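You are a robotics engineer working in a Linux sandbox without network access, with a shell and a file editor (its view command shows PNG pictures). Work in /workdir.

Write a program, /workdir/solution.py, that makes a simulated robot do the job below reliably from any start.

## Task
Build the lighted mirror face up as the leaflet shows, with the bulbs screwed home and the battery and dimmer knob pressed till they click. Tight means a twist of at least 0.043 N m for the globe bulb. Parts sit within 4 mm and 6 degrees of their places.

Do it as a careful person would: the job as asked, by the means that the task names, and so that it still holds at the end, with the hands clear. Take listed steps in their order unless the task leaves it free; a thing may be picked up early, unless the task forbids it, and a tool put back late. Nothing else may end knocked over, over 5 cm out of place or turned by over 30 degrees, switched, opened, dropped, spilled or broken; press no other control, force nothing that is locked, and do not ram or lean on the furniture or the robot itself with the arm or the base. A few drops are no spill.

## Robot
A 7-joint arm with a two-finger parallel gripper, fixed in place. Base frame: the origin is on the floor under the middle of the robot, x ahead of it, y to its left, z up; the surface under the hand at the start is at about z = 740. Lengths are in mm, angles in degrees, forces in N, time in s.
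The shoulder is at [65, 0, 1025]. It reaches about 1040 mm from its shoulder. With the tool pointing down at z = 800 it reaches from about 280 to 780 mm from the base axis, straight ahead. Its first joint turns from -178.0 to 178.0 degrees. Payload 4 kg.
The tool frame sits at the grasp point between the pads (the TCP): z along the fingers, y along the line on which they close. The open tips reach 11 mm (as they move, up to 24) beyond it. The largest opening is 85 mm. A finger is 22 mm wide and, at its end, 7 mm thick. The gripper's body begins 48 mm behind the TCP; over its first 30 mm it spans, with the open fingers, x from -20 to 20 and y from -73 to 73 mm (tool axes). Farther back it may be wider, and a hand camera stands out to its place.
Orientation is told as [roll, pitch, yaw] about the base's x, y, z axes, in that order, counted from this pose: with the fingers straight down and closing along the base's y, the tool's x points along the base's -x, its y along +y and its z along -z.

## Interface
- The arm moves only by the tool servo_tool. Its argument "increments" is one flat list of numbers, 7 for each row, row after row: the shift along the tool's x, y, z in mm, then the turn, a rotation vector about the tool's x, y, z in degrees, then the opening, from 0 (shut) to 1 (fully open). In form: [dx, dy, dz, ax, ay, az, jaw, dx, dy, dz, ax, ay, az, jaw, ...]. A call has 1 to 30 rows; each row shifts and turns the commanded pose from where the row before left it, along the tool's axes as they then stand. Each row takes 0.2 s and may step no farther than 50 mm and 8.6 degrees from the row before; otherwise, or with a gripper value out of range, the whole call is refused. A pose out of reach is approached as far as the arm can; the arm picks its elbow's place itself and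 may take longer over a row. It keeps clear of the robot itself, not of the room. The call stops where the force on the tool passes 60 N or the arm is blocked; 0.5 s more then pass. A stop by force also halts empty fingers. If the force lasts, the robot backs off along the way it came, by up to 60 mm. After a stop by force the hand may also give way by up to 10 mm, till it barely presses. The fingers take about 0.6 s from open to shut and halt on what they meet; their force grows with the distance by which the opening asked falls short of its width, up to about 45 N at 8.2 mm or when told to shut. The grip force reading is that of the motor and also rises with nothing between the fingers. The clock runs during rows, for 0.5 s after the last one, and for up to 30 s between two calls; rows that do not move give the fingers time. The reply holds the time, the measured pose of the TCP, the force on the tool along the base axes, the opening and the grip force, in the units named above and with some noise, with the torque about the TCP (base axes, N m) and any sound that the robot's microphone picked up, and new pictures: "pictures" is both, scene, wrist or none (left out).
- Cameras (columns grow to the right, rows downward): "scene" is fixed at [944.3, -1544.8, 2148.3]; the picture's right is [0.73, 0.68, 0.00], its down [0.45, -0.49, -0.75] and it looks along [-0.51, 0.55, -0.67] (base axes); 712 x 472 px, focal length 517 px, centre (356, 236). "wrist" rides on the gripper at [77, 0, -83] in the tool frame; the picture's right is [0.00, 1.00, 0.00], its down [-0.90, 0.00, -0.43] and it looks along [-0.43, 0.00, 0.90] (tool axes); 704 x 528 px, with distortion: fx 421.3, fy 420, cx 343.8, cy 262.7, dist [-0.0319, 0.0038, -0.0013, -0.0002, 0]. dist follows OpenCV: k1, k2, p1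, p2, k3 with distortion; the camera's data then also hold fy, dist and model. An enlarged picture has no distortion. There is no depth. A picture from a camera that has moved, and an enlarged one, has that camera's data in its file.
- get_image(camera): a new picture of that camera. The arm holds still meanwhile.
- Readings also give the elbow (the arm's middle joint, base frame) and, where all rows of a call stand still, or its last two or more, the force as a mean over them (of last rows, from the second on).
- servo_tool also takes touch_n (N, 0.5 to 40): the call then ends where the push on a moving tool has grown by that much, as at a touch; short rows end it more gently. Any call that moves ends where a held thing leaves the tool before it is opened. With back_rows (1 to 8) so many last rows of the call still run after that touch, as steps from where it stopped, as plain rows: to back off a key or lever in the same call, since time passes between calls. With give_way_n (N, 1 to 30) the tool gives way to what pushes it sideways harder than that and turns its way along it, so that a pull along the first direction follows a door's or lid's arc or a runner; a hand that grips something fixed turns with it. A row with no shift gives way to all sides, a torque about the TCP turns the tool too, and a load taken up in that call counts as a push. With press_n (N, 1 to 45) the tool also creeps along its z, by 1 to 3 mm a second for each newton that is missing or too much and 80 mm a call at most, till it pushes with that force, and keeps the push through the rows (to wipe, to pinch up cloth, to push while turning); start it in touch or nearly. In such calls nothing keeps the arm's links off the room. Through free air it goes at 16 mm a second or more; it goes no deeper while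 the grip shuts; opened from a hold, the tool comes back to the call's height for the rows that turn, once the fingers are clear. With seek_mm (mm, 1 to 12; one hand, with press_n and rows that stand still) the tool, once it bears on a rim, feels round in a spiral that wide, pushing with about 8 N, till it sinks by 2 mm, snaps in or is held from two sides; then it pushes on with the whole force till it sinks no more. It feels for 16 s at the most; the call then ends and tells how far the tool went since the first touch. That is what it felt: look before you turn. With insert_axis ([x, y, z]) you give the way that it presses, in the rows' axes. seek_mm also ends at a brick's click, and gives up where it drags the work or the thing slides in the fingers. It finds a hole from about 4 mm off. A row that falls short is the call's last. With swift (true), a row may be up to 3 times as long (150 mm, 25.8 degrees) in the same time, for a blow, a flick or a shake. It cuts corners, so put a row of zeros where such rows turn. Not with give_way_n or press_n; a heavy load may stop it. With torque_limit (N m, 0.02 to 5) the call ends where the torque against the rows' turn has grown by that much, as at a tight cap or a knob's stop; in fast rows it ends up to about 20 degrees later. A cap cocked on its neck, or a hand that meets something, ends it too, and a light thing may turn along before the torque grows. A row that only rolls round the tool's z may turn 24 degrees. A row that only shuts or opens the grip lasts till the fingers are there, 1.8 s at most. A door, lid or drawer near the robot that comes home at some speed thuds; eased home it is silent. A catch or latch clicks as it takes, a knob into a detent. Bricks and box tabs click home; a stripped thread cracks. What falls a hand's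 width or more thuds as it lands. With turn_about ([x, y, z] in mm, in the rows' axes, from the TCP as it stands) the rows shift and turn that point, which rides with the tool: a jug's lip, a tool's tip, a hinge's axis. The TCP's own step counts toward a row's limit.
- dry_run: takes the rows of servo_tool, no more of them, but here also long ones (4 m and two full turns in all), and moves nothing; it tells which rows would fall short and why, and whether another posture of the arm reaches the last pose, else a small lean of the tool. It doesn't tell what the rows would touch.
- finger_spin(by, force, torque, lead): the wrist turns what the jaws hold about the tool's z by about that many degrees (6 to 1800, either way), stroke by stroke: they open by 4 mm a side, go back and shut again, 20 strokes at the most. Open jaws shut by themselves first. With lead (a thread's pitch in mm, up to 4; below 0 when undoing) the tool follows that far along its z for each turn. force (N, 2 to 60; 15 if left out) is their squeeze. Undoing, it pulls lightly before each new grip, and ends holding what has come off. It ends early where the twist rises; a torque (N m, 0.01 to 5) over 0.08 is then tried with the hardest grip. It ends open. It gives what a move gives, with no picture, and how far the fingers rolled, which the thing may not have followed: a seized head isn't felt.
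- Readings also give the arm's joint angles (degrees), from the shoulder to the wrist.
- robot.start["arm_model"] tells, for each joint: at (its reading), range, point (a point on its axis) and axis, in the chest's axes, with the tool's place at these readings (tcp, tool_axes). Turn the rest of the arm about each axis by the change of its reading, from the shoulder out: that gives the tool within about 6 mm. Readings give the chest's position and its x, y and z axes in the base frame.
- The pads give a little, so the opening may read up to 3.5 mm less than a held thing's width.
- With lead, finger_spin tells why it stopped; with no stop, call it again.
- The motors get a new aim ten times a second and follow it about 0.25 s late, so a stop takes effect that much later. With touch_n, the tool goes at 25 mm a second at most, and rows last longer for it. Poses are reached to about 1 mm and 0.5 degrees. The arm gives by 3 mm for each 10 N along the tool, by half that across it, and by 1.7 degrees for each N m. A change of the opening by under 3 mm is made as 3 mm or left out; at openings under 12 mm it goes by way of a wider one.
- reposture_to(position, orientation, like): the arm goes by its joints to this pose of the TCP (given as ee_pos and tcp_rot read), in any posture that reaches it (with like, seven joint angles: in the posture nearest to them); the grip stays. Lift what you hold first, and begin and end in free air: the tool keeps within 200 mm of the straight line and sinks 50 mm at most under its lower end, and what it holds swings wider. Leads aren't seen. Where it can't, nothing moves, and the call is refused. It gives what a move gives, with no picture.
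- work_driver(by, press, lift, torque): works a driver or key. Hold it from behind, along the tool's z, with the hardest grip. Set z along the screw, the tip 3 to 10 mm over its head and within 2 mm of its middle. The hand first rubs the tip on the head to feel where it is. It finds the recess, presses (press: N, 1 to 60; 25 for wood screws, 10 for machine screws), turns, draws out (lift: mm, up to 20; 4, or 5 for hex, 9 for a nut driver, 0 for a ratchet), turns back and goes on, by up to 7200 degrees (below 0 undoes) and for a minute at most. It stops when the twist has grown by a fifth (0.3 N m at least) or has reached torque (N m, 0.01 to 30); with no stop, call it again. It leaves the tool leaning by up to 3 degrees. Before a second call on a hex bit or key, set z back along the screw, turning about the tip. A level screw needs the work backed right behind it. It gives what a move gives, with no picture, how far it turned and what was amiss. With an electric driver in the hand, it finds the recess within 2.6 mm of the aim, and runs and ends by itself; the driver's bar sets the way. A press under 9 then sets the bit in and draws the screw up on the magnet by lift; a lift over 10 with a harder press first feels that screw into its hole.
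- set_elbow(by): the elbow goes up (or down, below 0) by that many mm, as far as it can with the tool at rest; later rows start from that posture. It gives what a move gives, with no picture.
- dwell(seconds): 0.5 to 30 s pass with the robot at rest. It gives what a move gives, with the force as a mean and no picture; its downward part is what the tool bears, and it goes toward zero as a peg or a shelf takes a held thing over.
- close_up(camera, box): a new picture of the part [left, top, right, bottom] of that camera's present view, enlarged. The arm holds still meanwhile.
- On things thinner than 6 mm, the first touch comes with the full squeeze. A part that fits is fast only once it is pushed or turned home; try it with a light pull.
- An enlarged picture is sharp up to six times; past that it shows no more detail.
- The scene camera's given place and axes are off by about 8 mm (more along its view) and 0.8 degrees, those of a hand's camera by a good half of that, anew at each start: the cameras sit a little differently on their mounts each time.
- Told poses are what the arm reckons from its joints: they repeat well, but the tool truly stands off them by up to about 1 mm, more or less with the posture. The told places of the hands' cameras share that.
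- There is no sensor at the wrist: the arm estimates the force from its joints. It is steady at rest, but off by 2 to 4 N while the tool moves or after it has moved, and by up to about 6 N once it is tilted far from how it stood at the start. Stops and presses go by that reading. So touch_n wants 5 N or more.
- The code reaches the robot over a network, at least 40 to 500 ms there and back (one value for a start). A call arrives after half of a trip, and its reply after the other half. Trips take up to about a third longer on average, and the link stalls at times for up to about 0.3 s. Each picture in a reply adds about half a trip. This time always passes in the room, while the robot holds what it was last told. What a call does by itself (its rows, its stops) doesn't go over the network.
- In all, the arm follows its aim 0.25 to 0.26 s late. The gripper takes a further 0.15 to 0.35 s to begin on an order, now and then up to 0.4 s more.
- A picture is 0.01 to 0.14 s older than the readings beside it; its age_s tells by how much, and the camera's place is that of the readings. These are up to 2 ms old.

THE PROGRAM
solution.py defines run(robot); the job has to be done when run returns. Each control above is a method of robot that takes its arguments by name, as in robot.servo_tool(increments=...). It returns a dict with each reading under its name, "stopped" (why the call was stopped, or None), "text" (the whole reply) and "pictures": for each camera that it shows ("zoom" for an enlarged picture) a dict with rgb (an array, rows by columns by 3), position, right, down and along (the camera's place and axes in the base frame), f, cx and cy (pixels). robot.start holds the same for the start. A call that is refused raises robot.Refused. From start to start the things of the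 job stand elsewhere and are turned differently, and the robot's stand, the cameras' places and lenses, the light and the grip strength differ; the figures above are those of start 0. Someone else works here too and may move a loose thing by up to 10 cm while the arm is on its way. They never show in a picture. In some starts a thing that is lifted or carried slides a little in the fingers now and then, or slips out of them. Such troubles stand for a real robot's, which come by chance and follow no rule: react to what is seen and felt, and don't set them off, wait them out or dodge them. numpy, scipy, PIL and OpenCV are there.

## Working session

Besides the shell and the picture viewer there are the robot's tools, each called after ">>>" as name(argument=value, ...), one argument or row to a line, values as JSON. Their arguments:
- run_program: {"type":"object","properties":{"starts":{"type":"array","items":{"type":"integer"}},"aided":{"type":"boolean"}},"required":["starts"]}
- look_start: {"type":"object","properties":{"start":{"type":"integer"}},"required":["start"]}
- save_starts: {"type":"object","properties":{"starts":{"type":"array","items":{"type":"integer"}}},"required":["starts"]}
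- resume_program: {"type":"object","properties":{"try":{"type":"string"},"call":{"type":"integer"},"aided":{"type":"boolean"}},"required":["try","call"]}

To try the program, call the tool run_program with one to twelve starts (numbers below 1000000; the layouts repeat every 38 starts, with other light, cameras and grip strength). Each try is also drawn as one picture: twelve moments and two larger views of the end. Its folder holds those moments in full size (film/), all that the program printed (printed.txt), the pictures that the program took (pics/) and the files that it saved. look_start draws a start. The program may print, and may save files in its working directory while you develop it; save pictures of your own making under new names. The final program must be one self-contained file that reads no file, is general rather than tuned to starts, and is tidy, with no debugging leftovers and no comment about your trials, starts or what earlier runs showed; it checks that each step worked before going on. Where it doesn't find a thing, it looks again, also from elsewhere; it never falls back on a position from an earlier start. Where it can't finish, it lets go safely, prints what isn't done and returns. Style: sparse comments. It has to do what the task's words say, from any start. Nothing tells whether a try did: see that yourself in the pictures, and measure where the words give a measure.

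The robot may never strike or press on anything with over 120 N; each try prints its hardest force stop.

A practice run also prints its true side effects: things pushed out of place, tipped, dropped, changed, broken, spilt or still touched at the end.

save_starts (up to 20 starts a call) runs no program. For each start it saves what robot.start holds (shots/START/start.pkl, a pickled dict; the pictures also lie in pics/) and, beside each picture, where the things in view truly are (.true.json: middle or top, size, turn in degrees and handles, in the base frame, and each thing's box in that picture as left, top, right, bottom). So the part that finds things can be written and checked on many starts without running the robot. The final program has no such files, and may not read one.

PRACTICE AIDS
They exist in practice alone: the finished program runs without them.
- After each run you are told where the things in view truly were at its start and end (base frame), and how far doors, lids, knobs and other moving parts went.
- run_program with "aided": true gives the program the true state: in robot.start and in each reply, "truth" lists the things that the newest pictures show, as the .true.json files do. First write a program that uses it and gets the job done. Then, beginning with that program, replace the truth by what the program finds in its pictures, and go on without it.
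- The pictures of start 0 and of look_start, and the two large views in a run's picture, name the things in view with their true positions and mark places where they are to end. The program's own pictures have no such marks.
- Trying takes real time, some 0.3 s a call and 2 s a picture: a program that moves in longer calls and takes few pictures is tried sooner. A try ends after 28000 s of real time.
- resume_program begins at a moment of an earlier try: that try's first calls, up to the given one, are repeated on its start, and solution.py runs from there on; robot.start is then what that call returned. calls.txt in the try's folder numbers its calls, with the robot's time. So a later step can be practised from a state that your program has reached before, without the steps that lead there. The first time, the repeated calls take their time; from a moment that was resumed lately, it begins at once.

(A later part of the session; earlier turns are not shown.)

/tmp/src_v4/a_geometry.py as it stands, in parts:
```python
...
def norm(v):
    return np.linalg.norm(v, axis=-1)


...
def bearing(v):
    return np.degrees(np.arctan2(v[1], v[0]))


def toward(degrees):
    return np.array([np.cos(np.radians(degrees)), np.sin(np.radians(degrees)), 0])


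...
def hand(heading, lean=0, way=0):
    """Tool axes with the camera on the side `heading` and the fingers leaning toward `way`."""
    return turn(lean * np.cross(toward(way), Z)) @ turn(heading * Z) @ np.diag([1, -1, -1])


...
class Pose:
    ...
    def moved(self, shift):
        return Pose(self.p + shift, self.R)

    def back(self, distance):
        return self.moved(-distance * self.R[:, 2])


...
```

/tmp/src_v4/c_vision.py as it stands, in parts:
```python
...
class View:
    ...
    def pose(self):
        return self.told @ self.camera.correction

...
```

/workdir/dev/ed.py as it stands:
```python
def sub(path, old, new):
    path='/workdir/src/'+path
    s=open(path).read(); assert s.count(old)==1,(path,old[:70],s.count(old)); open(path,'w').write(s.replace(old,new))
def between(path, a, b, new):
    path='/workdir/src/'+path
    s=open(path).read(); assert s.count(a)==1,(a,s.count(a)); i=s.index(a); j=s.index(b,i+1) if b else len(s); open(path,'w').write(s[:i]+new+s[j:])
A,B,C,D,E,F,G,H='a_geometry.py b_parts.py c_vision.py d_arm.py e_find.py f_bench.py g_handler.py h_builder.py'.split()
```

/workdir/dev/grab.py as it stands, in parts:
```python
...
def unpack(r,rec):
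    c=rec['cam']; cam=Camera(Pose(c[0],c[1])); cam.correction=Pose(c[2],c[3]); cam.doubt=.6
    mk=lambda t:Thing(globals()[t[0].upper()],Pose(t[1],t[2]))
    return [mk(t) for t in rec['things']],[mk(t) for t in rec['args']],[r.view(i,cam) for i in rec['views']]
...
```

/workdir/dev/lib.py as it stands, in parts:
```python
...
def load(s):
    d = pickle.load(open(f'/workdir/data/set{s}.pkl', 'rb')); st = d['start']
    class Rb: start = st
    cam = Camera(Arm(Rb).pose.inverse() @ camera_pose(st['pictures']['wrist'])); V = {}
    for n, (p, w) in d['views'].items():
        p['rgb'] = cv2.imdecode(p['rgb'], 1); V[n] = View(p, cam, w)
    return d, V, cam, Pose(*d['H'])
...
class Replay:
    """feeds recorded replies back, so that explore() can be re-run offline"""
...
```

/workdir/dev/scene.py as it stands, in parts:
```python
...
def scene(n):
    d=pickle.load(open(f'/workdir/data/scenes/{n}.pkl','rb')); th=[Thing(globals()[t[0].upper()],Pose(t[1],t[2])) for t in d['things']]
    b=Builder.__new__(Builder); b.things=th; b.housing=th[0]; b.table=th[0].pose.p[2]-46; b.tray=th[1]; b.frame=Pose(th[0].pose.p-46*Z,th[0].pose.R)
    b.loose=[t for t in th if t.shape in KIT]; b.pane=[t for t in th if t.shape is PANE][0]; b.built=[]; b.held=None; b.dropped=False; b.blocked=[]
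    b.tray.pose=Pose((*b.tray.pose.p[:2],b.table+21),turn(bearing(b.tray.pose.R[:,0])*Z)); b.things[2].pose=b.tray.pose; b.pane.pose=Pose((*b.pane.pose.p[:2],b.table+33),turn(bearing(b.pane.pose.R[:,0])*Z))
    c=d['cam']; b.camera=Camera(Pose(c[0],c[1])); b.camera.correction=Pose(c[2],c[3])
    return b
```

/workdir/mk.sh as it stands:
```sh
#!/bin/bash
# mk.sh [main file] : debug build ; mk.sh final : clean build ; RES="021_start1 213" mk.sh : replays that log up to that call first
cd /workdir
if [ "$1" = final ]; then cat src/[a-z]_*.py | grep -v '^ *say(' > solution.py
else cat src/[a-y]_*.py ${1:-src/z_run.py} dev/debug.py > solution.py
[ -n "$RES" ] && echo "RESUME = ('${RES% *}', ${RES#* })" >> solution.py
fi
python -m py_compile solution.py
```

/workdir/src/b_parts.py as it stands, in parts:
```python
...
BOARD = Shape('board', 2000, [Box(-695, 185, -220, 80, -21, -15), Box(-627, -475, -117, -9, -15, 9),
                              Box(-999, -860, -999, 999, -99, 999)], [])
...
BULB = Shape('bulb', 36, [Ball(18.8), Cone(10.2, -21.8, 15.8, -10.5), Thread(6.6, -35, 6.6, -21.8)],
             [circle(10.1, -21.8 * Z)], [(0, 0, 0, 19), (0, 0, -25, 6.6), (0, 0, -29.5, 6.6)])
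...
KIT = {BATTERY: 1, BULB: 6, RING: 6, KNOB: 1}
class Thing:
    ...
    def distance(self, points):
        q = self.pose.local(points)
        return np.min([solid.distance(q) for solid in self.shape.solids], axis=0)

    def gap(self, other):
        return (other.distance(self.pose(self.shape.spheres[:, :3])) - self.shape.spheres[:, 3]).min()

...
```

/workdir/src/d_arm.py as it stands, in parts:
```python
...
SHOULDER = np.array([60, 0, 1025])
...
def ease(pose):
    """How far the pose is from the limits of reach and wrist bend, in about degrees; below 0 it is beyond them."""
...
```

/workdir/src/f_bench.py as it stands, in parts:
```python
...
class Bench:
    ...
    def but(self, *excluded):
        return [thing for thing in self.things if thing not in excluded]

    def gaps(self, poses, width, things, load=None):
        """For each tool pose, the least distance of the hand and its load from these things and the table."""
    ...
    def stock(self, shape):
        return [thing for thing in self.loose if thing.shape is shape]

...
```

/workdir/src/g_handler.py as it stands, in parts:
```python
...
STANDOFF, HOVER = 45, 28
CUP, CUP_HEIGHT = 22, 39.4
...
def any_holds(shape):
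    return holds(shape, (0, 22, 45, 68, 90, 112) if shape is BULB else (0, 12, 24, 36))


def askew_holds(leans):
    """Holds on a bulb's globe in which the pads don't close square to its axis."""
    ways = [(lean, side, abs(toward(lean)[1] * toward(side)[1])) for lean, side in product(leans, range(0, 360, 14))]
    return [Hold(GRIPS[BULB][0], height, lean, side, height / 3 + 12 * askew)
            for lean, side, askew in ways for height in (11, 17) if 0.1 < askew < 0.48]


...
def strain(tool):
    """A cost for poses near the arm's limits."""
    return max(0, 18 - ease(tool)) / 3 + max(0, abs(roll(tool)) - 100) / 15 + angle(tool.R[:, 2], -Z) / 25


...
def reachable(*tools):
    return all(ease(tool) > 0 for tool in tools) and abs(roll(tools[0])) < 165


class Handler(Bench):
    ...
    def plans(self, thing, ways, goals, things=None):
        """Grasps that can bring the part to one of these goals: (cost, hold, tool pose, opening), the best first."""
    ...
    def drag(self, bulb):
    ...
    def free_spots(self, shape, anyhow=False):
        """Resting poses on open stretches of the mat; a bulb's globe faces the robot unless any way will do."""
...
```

```bash
cd /workdir; cat > /tmp/t8.py <<'EOF'
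__name__='x'; exec(open('/workdir/dev/scene.py').read())
run='036_start92'; r=Replay(run); REC=pickle.load(open(f'/workdir/data/grab_{run}_drag.pkl','rb'))
rec=REC[0]
things,args,views=unpack(r,rec)
b=scene(16); bulb=min(things,key=lambda t:norm(t.pose.p-args[0].pose.p)); b.things=things; b.loose=[t for t in things if t.shape in KIT and things.index(t) not in rec['built']]
b.frame=Pose(things[0].pose.p-46*Z,things[0].pose.R)
others=b.but(bulb); out=bearing(bulb.pose.p-SHOULDER); y0=bearing(b.frame.R[:,0]); res=[]
least=[min(bulb.gap(thing), 2) - 1.5 for thing in others]; print([(t.shape.name,round(bulb.gap(t),1)) for t in others if bulb.gap(t)<40])
for heading,lean,way in product(range(-30,31,5),(20,25,30,35,40,50),range(30,71,5)):
    tool=Pose(bulb.pose.p,hand(y0+heading,lean,out+way)).back(CUP_HEIGHT)
    y=tool.R[:,1]; d=toward(bearing(y))
    if reachable(tool,tool.back(45)) and abs(y[2])<.42:
        g=[b.gaps([tool.moved(s*d),tool.moved(s*d).back(45)],CUP,others).min() for s in (0,10,20,30)]
        m=[min(Thing(BULB,bulb.pose.moved(s*d)).gap(t)-l for t,l in zip(others,least)) for s in (10,20,30)]
        if min(g)>1: res.append((heading,lean,way,round(ease(tool)),np.round(y@b.frame.R,2),np.round(g,1),np.round(m,1)))
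for x in res: print(*x)
EOF
python /tmp/t8.py
```

```text
[('board', np.float64(36.0)), ('leaflet', np.float64(-2.9))]
-30 40 60 5 [-0.49 -0.87  0.02] [1.1 4.4 5.3 1. ] [ -6.1 -13.7 -14.2]
-25 40 50 24 [-0.47 -0.87 -0.15] [1.2 5.6 3.6 1.9] [ -6.1 -14.  -13.9]
-25 40 55 15 [-0.45 -0.89 -0.09] [1.5 5.5 4.5 2.1] [ -6.1 -14.1 -13.6]
-25 40 60 5 [-0.43 -0.9  -0.04] [2.  5.3 5.3 2.6] [ -6.2 -14.3 -13.4]
-20 35 55 10 [-0.38 -0.92 -0.13] [1.3 5.8 3.3 1.8] [ -6.2 -14.7 -12.7]
-20 35 60 2 [-0.37 -0.93 -0.08] [1.6 5.6 4.  2. ] [ -6.2 -14.8 -12.5]
-20 40 50 24 [-0.4  -0.89 -0.2 ] [1.7 6.3 3.7 3.3] [ -6.2 -14.5 -13. ]
-20 40 55 15 [-0.39 -0.91 -0.15] [2.3 6.3 4.6 3.2] [ -6.2 -14.6 -12.8]
-20 40 60 5 [-0.37 -0.92 -0.09] [2.8 6.1 5.4 3.4] [ -6.2 -14.8 -12.6]
-20 50 40 52 [-0.46 -0.81 -0.36] [1.3 4.5 3.9 4.4] [ -6.1 -13.8 -14.1]
-20 50 45 42 [-0.45 -0.84 -0.3 ] [2.3 3.3 2.1 2.1] [ -6.1 -14.  -13.8]
-15 35 50 18 [-0.32 -0.92 -0.23] [1.1 6.6 2.7 3.5] [ -6.1 -14.3 -12.1]
-15 35 55 10 [-0.31 -0.93 -0.18] [1.9 6.5 3.5 3.1] [ -6.1 -14.1 -12. ]
-15 35 60 2 [-0.3  -0.95 -0.13] [2.5 6.4 4.2 3. ] [ -6.1 -13.8 -11.9]
-15 40 45 32 [-0.34 -0.89 -0.31] [1.3 6.7 3.  5.4] [ -6.2 -14.9 -12.4]
-15 40 50 24 [-0.33 -0.91 -0.26] [2.2 7.  3.8 4.8] [ -6.2 -14.7 -12.3]
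-15 40 55 15 [-0.32 -0.92 -0.2 ] [3.  7.  4.7 4.5] [ -6.1 -14.4 -12.1]
-15 40 60 5 [-0.31 -0.94 -0.15] [3.6 7.  5.5 4.5] [ -6.1 -14.1 -12. ]
-15 50 45 42 [-0.38 -0.85 -0.36] [2.8 6.8 4.7 4.4] [ -6.2 -14.5 -13.1]
-15 50 50 32 [-0.37 -0.88 -0.3 ] [3.8 7.5 4.4 2.1] [ -6.2 -14.7 -12.8]
-15 50 55 21 [-0.35 -0.9  -0.24] [4.8 7.8 6.2 1.5] [ -6.2 -14.8 -12.5]
-15 50 60 9 [-0.33 -0.93 -0.18] [5.8 8.2 8.1 3.1] [ -6.1 -14.6 -12.2]
-10 30 55 5 [-0.22 -0.96 -0.2 ] [1.4 6.1 2.6 3.2] [ -5.9 -12.3 -11.3]
-10 35 45 26 [-0.25 -0.92 -0.32] [1.1 5.2 2.4 5.6] [ -6.  -13.1 -11.6]
-10 35 50 18 [-0.24 -0.93 -0.27] [1.8 6.1 3.1 5.1] [ -6.  -12.9 -11.5]
-10 35 55 10 [-0.23 -0.94 -0.23] [2.6 6.9 3.8 4.6] [ -5.9 -12.7 -11.4]
-10 35 60 2 [-0.22 -0.96 -0.18] [3.2 7.3 4.5 4.4] [ -5.9 -12.4 -11.3]
-10 40 40 40 [-0.27 -0.88 -0.4 ] [1.  5.3 3.4 7.7] [ -6.1 -13.8 -11.8]
-10 40 45 32 [-0.27 -0.9  -0.35] [2.  6.2 3.7 7. ] [ -6.  -13.6 -11.8]
-10 40 50 24 [-0.26 -0.92 -0.31] [2.8 7.1 4.2 6.4] [ -6.  -13.3 -11.7]
-10 40 55 15 [-0.25 -0.93 -0.26] [3.7 7.7 4.9 6. ] [ -6.  -13.1 -11.6]
-10 40 60 5 [-0.24 -0.95 -0.2 ] [4.5 7.9 5.8 5.8] [ -5.9 -12.7 -11.4]
-10 50 50 32 [-0.31 -0.88 -0.37] [4.3 8.  6.5 5.6] [ -6.1 -14.4 -12.2]
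-10 50 55 21 [-0.29 -0.91 -0.31] [5.4 8.5 7.3 6.2] [ -6.1 -14.  -12. ]
-10 50 60 9 [-0.27 -0.93 -0.24] [6.4 9.  8.2 8.2] [ -6.  -13.5 -11.7]
-5 30 50 12 [-0.15 -0.95 -0.28] [1.6 4.6 2.4 5.1] [ -5.5 -10.9 -10.4]
-5 30 55 5 [-0.14 -0.96 -0.24] [2.2 5.4 3.  4.7] [ -5.5 -10.8 -10.3]
-5 35 40 33 [-0.17 -0.9  -0.4 ] [1.1 3.9 2.7 7.7] [ -5.7 -11.6 -11. ]
-5 35 45 26 [-0.17 -0.92 -0.36] [1.9 4.7 3.3 7.1] [ -5.7 -11.5 -10.9]
-5 35 50 18 [-0.17 -0.93 -0.32] [2.6 5.5 3.7 6.6] [ -5.7 -11.4 -10.8]
-5 35 55 10 [-0.16 -0.95 -0.27] [3.3 6.3 4.2 6.1] [ -5.6 -11.2 -10.7]
-5 35 60 2 [-0.15 -0.96 -0.23] [4.  7.1 4.8 5.8] [ -5.6 -11.  -10.5]
-5 40 45 32 [-0.19 -0.9  -0.4 ] [2.7 5.8 4.5 8.6] [ -5.8 -12.1 -11.2]
-5 40 50 24 [-0.19 -0.92 -0.35] [3.6 6.7 4.9 8. ] [ -5.8 -11.9 -11.1]
-5 40 55 15 [-0.18 -0.93 -0.31] [4.4 7.5 5.4 7.5] [ -5.7 -11.7 -11. ]
-5 40 60 5 [-0.17 -0.95 -0.26] [5.2 8.3 6.1 7.2] [ -5.7 -11.4 -10.8]
-5 50 55 21 [-0.23 -0.9  -0.37] [6.1 9.2 7.8 9.8] [ -5.9 -12.8 -11.5]
-5 50 60 9 [-0.21 -0.93 -0.31] [7.1 9.8 8.5 9.6] [ -5.9 -12.3 -11.3]
0 25 45 10 [-0.05 -0.96 -0.29] [1.  2.6 1.5 5.2] [-5.  -8.9 -8.2]
0 25 50 5 [-0.05 -0.96 -0.26] [1.5 3.3 1.9 4.9] [-5.  -8.8 -8.2]
0 30 40 24 [-0.07 -0.92 -0.38] [1.3 2.7 2.1 7.4] [-5.1 -9.3 -8.8]
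0 30 45 18 [-0.07 -0.94 -0.34] [1.9 3.4 2.7 7. ] [-5.1 -9.3 -8.8]
0 30 50 12 [-0.07 -0.95 -0.31] [2.5 4.1 3.2 6.6] [-5.1 -9.3 -8.7]
0 30 55 5 [-0.06 -0.96 -0.28] [3.1 4.8 3.6 6.2] [-5.1 -9.2 -8.6]
0 35 45 26 [-0.09 -0.91 -0.4 ] [2.7 4.4 3.7 8.6] [-5.3 -9.9 -9.4]
0 35 50 18 [-0.09 -0.93 -0.36] [3.5 5.2 4.4 8.1] [-5.2 -9.8 -9.3]
0 35 55 10 [-0.08 -0.94 -0.32] [4.2 5.9 4.9 7.7] [-5.2 -9.6 -9.1]
0 35 60 2 [-0.08 -0.96 -0.27] [4.8 6.6 5.3 7.3] [-5.2 -9.5 -8.9]
0 40 50 24 [-0.11 -0.91 -0.4 ] [4.3 6.4 5.6 9.6] [ -5.4 -10.4  -9.9]
0 40 55 15 [-0.11 -0.93 -0.35] [5.2 7.1 6.2 9.1] [ -5.4 -10.2  -9.7]
0 40 60 5 [-0.1  -0.95 -0.31] [5.9 7.9 6.6 8.7] [-5.3 -9.9 -9.5]
0 50 60 9 [-0.15 -0.92 -0.37] [ 7.9 10.6  9.  11.1] [ -5.6 -11.1 -10.6]
5 20 45 1 [ 0.05 -0.96 -0.26] [1.1 2.  1.  4.6] [-4.2 -6.8 -5.5]
5 25 40 15 [ 0.04 -0.94 -0.34] [1.5 1.5 1.5 6.8] [-4.4 -7.1 -6. ]
5 25 45 10 [ 0.04 -0.95 -0.32] [2.1 2.2 2.  6.5] [-4.4 -7.1 -6. ]
5 25 50 5 [ 0.04 -0.96 -0.29] [2.6 2.8 2.5 6.3] [-4.4 -7.1 -6. ]
5 30 40 24 [ 0.01 -0.92 -0.4 ] [2.3 2.5 2.5 8.7] [-4.5 -7.6 -6.6]
5 30 45 18 [ 0.01 -0.93 -0.38] [2.9 3.1 3.  8.4] [-4.5 -7.6 -6.6]
5 30 50 12 [ 0.01 -0.94 -0.34] [3.5 3.7 3.6 8. ] [-4.5 -7.6 -6.6]
5 30 55 5 [ 0.02 -0.95 -0.31] [4.1 4.4 4.2 7.7] [-4.5 -7.5 -6.5]
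5 35 50 18 [-0.01 -0.92 -0.4 ] [4.4 5.  4.8 9.7] [-4.7 -8.1 -7.3]
5 35 55 10 [-0.01 -0.93 -0.36] [5.1 5.6 5.4 9.2] [-4.7 -8.  -7.2]
5 35 60 2 [-0.   -0.95 -0.32] [5.7 6.2 6.  8.9] [-4.7 -7.9 -7. ]
5 40 55 15 [-0.04 -0.92 -0.4 ] [ 6.   6.9  6.6 10.7] [-4.9 -8.6 -7.9]
5 40 60 5 [-0.03 -0.93 -0.36] [ 6.8  7.6  7.3 10.3] [-4.8 -8.5 -7.7]
10 20 45 1 [ 0.14 -0.95 -0.28] [2.3 1.4 1.4 5.9] [-3.5 -5.  -3.2]
10 25 40 15 [ 0.12 -0.92 -0.36] [2.7 1.4 1.9 8. ] [-3.7 -5.3 -3.6]
10 25 45 10 [ 0.12 -0.93 -0.34] [3.2 1.9 2.4 7.9] [-3.7 -5.4 -3.7]
10 25 50 5 [ 0.12 -0.94 -0.32] [3.6 2.5 2.9 7.6] [-3.7 -5.4 -3.7]
10 30 45 18 [ 0.09 -0.91 -0.4 ] [4.  3.  3.6 9.8] [-3.9 -5.8 -4.3]
10 30 50 12 [ 0.09 -0.92 -0.38] [4.5 3.6 4.1 9.5] [-3.9 -5.8 -4.3]
10 30 55 5 [ 0.1  -0.93 -0.35] [5.1 4.2 4.6 9.2] [-3.9 -5.8 -4.3]
10 35 55 10 [ 0.07 -0.92 -0.4 ] [ 6.   5.5  5.8 10.8] [-4.1 -6.4 -5. ]
10 35 60 2 [ 0.07 -0.93 -0.36] [ 6.7  6.1  6.3 10.4] [-4.1 -6.3 -4.9]
10 40 60 5 [ 0.04 -0.92 -0.4 ] [ 7.6  7.5  7.6 11.9] [-4.3 -6.9 -5.7]
15 25 40 15 [ 0.2  -0.9  -0.38] [2.3 1.3 2.5 9.3] [-2.9 -3.5 -1.1]
15 25 45 10 [ 0.2  -0.91 -0.36] [3.5 1.9 2.9 9.2] [-2.9 -3.6 -1.2]
15 25 50 5 [ 0.2  -0.92 -0.34] [4.4 2.3 3.4 9. ] [-3.  -3.6 -1.3]
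15 30 50 12 [ 0.17 -0.9  -0.4 ] [ 5.   3.1  4.7 10.9] [-3.1 -4.1 -1.9]
15 30 55 5 [ 0.17 -0.91 -0.38] [ 6.   3.9  5.1 10.7] [-3.2 -4.1 -2. ]
15 35 60 2 [ 0.15 -0.91 -0.4 ] [ 7.7  5.7  6.9 12. ] [-3.4 -4.6 -2.7]
20 25 45 10 [ 0.28 -0.88 -0.38] [ 1.9  1.2  3.6 10.5] [-2.1 -1.8  1.2]
20 25 50 5 [ 0.28 -0.89 -0.36] [ 3.   1.9  4.  10.4] [-2.1 -1.9  1.1]
20 30 55 5 [ 0.25 -0.88 -0.4 ] [ 4.8  3.3  5.7 12.1] [-2.4 -2.4  0.4]
25 25 50 5 [ 0.36 -0.85 -0.38] [ 1.5  1.2  4.7 11.7] [-1.3 -0.1  3.6]
```

```bash
cd /workdir; python - <<'EOF'
exec(open('/workdir/dev/ed.py').read())
between(G,"    def drags(self, bulb):","    def drag(self, bulb):",'''    def cups(self, bulb):
        """Tool poses that set the fingertips on a bulb's globe, with the directions in which they can then slide it."""
        out, leans = bearing(bulb.pose.p - SHOULDER), [(0, 0), (10, 0), *product((20, 30, 40), (0, 40, -40, 52, -52))]
        for heading, (lean, swivel) in product(bearing(self.tray.pose.R[:, 0]) + np.arange(0, 360, 5), leans):
            tool = Pose(bulb.pose.p, hand(heading, lean, out + swivel)).back(CUP_HEIGHT)
            if abs(tool.R[2, 1]) < 0.4 and reachable(tool) and self.gaps([tool], CUP, self.but(bulb)) > 2.5:
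                for side, skew in product((0, 180), (0, 24, -24)):
                    yield lean / 2 + abs(skew) + strain(tool), tool, toward(bearing(tool.R[:, 1]) + side + skew)

    def drags(self, bulb):
        """Ways to slide a bulb to where it can be taken: (tool pose, shift), the best first."""
        others, found, useless = self.but(bulb), [], []
        least, ways = [min(bulb.gap(thing), 2) - 1.5 for thing in others], any_holds(BULB) + askew_holds((20, 35, 50, 68, 90))
        for cost, tool, along in self.cups(bulb):
            for shift in np.outer(range(10, 160, 10), along):
                moved, poses = Thing(BULB, bulb.pose.moved(shift)), [tool.moved(shift), tool.moved(shift).back(STANDOFF)]
                blocked = any(moved.gap(thing) < gap for thing, gap in zip(others, least))
                if blocked or not reachable(*poses) or self.gaps(poses, CUP, others).min() < 2.5:
                    break
                room = min(thing.distance(moved.pose.p + 25 * Z) for thing in others if thing.shape is not BOARD)
                found.append((cost + norm(shift) / 8 - min(room, 60), tool, shift))
        for _, tool, shift in sorted(found, key=lambda drag: drag[0]):
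            if all(norm(shift - other) > 9 for other in useless):
                if self.plans(Thing(BULB, bulb.pose.moved(shift)), ways, self.free_spots(BULB), others):
                    yield tool, shift
                else:
                    useless.append(shift)

''')
EOF
time python /tmp/t7.py > /tmp/o7 &
cat > /tmp/t9.py <<'EOF'
__name__='x'; exec(open('/workdir/dev/scene.py').read())
for n in (2,33,20):
    b=scene(n); spots=b.free_spots(BULB)
    for bulb in b.stock(BULB):
        if not b.plans(bulb,any_holds(BULB),spots):
            t=time.time(); print(n,b.told(bulb))
            for tool,shift in islice(b.drags(bulb),2): print('  ',shift@b.frame.R,tool.R[:,2]@b.frame.R,tool.R[:,1]@b.frame.R,ease(tool),b.gaps([tool],CUP,b.but(bulb)))
            print(time.time()-t)
EOF
python /tmp/t9.py; wait; cat /tmp/o7
```

```text
2 bulb@[147 -64  25] t71
   [39.85 -3.41  0.  ] [ 0. -0. -1.] [ 1.   -0.09  0.  ] 69.6743040058578 [2.62]
   [40.    0.08  0.  ] [ 0. -0. -1.] [1. 0. 0.] 69.6743040058578 [3.35]
29.674195766448975
33 bulb@[213 176  18] t70
   [ 30.83 -25.49   0.02] [ 0.03  0.17 -0.98] [ 0.77 -0.63 -0.09] 15.080874705670453 [3.82]
   [ 32.92 -22.73   0.02] [ 0.03  0.17 -0.98] [ 0.82 -0.57 -0.08] 15.080874705670453 [4.71]
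34.12705373764038
33 bulb@[146  46  24] t96
   [-0.05 90.    0.  ] [ 0.  0. -1.] [-0.  1.  0.] 52.36585778005389 [9.76]
   [-0.05 90.    0.  ] [ 0.  0. -1.] [ 0. -1. -0.] 52.36585778005389 [9.76]
9.879846572875977
20 bulb@[153 137  19] t68
   [-7.06 -7.08  0.  ] [-0. -0. -1.] [ 0.71  0.71 -0.  ] 55.659848656418916 [10.72]
   [ 7.08 -7.06 -0.  ] [-0. -0. -1.] [ 0.71 -0.71 -0.  ] 55.659848656418916 [10.79]
19.017484426498413
bulb@[222 187  18] t69
   [ 23.24 -32.56  -0.09] [-0.4   0.3  -0.86] [ 0.18 -0.9  -0.4 ] 9.214409866470362 [5.25]
   [ 23.24 -32.56  -0.09] [-0.4   0.3  -0.86] [-0.18  0.9   0.4 ] 9.214409866470362 [5.25]
   [20.55 21.86 -0.01] [-0.52  0.38 -0.76] [0.32 0.92 0.24] 20.188111018728534 [2.62]
   [20.55 21.86 -0.01] [-0.52  0.38 -0.76] [-0.32 -0.92 -0.24] 20.188111018728534 [2.62]
   [18.92 23.28 -0.01] [-0.52  0.38 -0.76] [0.25 0.92 0.29] 20.188111018728534 [3.26]
5.238055467605591
bulb@[222 187  17] t69
   [ 23.24 -32.56  -0.09] [-0.4   0.3  -0.86] [ 0.18 -0.9  -0.4 ] 9.11637980210196 [4.94]
   [ 23.24 -32.56  -0.09] [-0.4   0.3  -0.86] [-0.18  0.9   0.4 ] 9.11637980210196 [4.94]
5.591537714004517
bulb@[222 187  17] t99
1.9355485439300537
bulb@[222 186  18] t70
3.3847219944000244
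real	0m16.735s
user	0m16.595s
sys	0m0.076s
```

```bash
cd /workdir; python - <<'EOF'
exec(open('/workdir/dev/ed.py').read())
sub(G,"""        others, found, useless = self.but(bulb), [], []
        least, ways = [min(bulb.gap(thing), 2) - 1.5 for thing in others], any_holds(BULB) + askew_holds((20, 35, 50, 68, 90))
""","""        others, found = self.but(bulb), []
        least = [min(bulb.gap(thing), 2) - 1.5 for thing in others]
""")
between(G,"        for _, tool, shift in sorted(found, key=lambda drag: drag[0]):","    def drag(self, bulb):",'''        for ways in (any_holds(BULB), askew_holds((20, 35, 50, 68, 90))):
            useless = []
            for _, tool, shift in sorted(found, key=lambda drag: drag[0]):
                if all(norm(shift - other) > 9 for other in useless):
                    if self.plans(Thing(BULB, bulb.pose.moved(shift)), ways, self.free_spots(BULB), others):
                        yield tool, shift
                    else:
                        useless.append(shift)

''')
EOF
time python /tmp/t7.py > /tmp/o7 &
python /tmp/t9.py; wait; cat /tmp/o7; ./mk.sh
```

```text
2 bulb@[147 -64  25] t71
   [39.85 -3.41  0.  ] [ 0. -0. -1.] [ 1.   -0.09  0.  ] 69.6743040058578 [2.62]
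   [40.    0.08  0.  ] [ 0. -0. -1.] [1. 0. 0.] 69.6743040058578 [3.35]
19.61212134361267
33 bulb@[213 176  18] t70
   [ 30.83 -25.49   0.02] [ 0.03  0.17 -0.98] [ 0.77 -0.63 -0.09] 15.080874705670453 [3.82]
   [ 32.92 -22.73   0.02] [ 0.03  0.17 -0.98] [ 0.82 -0.57 -0.08] 15.080874705670453 [4.71]
31.53827667236328
33 bulb@[146  46  24] t96
   [-0.05 90.    0.  ] [ 0.  0. -1.] [-0.  1.  0.] 52.36585778005389 [9.76]
   [-0.05 90.    0.  ] [ 0.  0. -1.] [ 0. -1. -0.] 52.36585778005389 [9.76]
4.780508041381836
20 bulb@[153 137  19] t68
   [100.    -0.03  -0.04] [ 0.02  0.17 -0.98] [ 1.   -0.    0.02] 75.28426632045438 [21.49]
   [99.85 -5.55 -0.04] [-0.25  0.24 -0.94] [ 0.96 -0.05 -0.27] 74.22772566114604 [21.25]
27.6502525806427
bulb@[222 187  18] t69
   [ 23.24 -32.56  -0.09] [-0.4   0.3  -0.86] [ 0.18 -0.9  -0.4 ] 9.214409866470362 [5.25]
   [ 23.24 -32.56  -0.09] [-0.4   0.3  -0.86] [-0.18  0.9   0.4 ] 9.214409866470362 [5.25]
   [20.55 21.86 -0.01] [-0.52  0.38 -0.76] [0.32 0.92 0.24] 20.188111018728534 [2.62]
   [20.55 21.86 -0.01] [-0.52  0.38 -0.76] [-0.32 -0.92 -0.24] 20.188111018728534 [2.62]
   [18.92 23.28 -0.01] [-0.52  0.38 -0.76] [0.25 0.92 0.29] 20.188111018728534 [3.26]
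5.299245357513428
bulb@[222 187  17] t69
   [ 23.24 -32.56  -0.09] [-0.4   0.3  -0.86] [ 0.18 -0.9  -0.4 ] 9.11637980210196 [4.94]
   [ 23.24 -32.56  -0.09] [-0.4   0.3  -0.86] [-0.18  0.9   0.4 ] 9.11637980210196 [4.94]
5.0391130447387695
bulb@[222 187  17] t99
1.78110933303833
bulb@[222 186  18] t70
3.192500352859497
real	0m15.878s
user	0m15.627s
sys	0m0.064s
```

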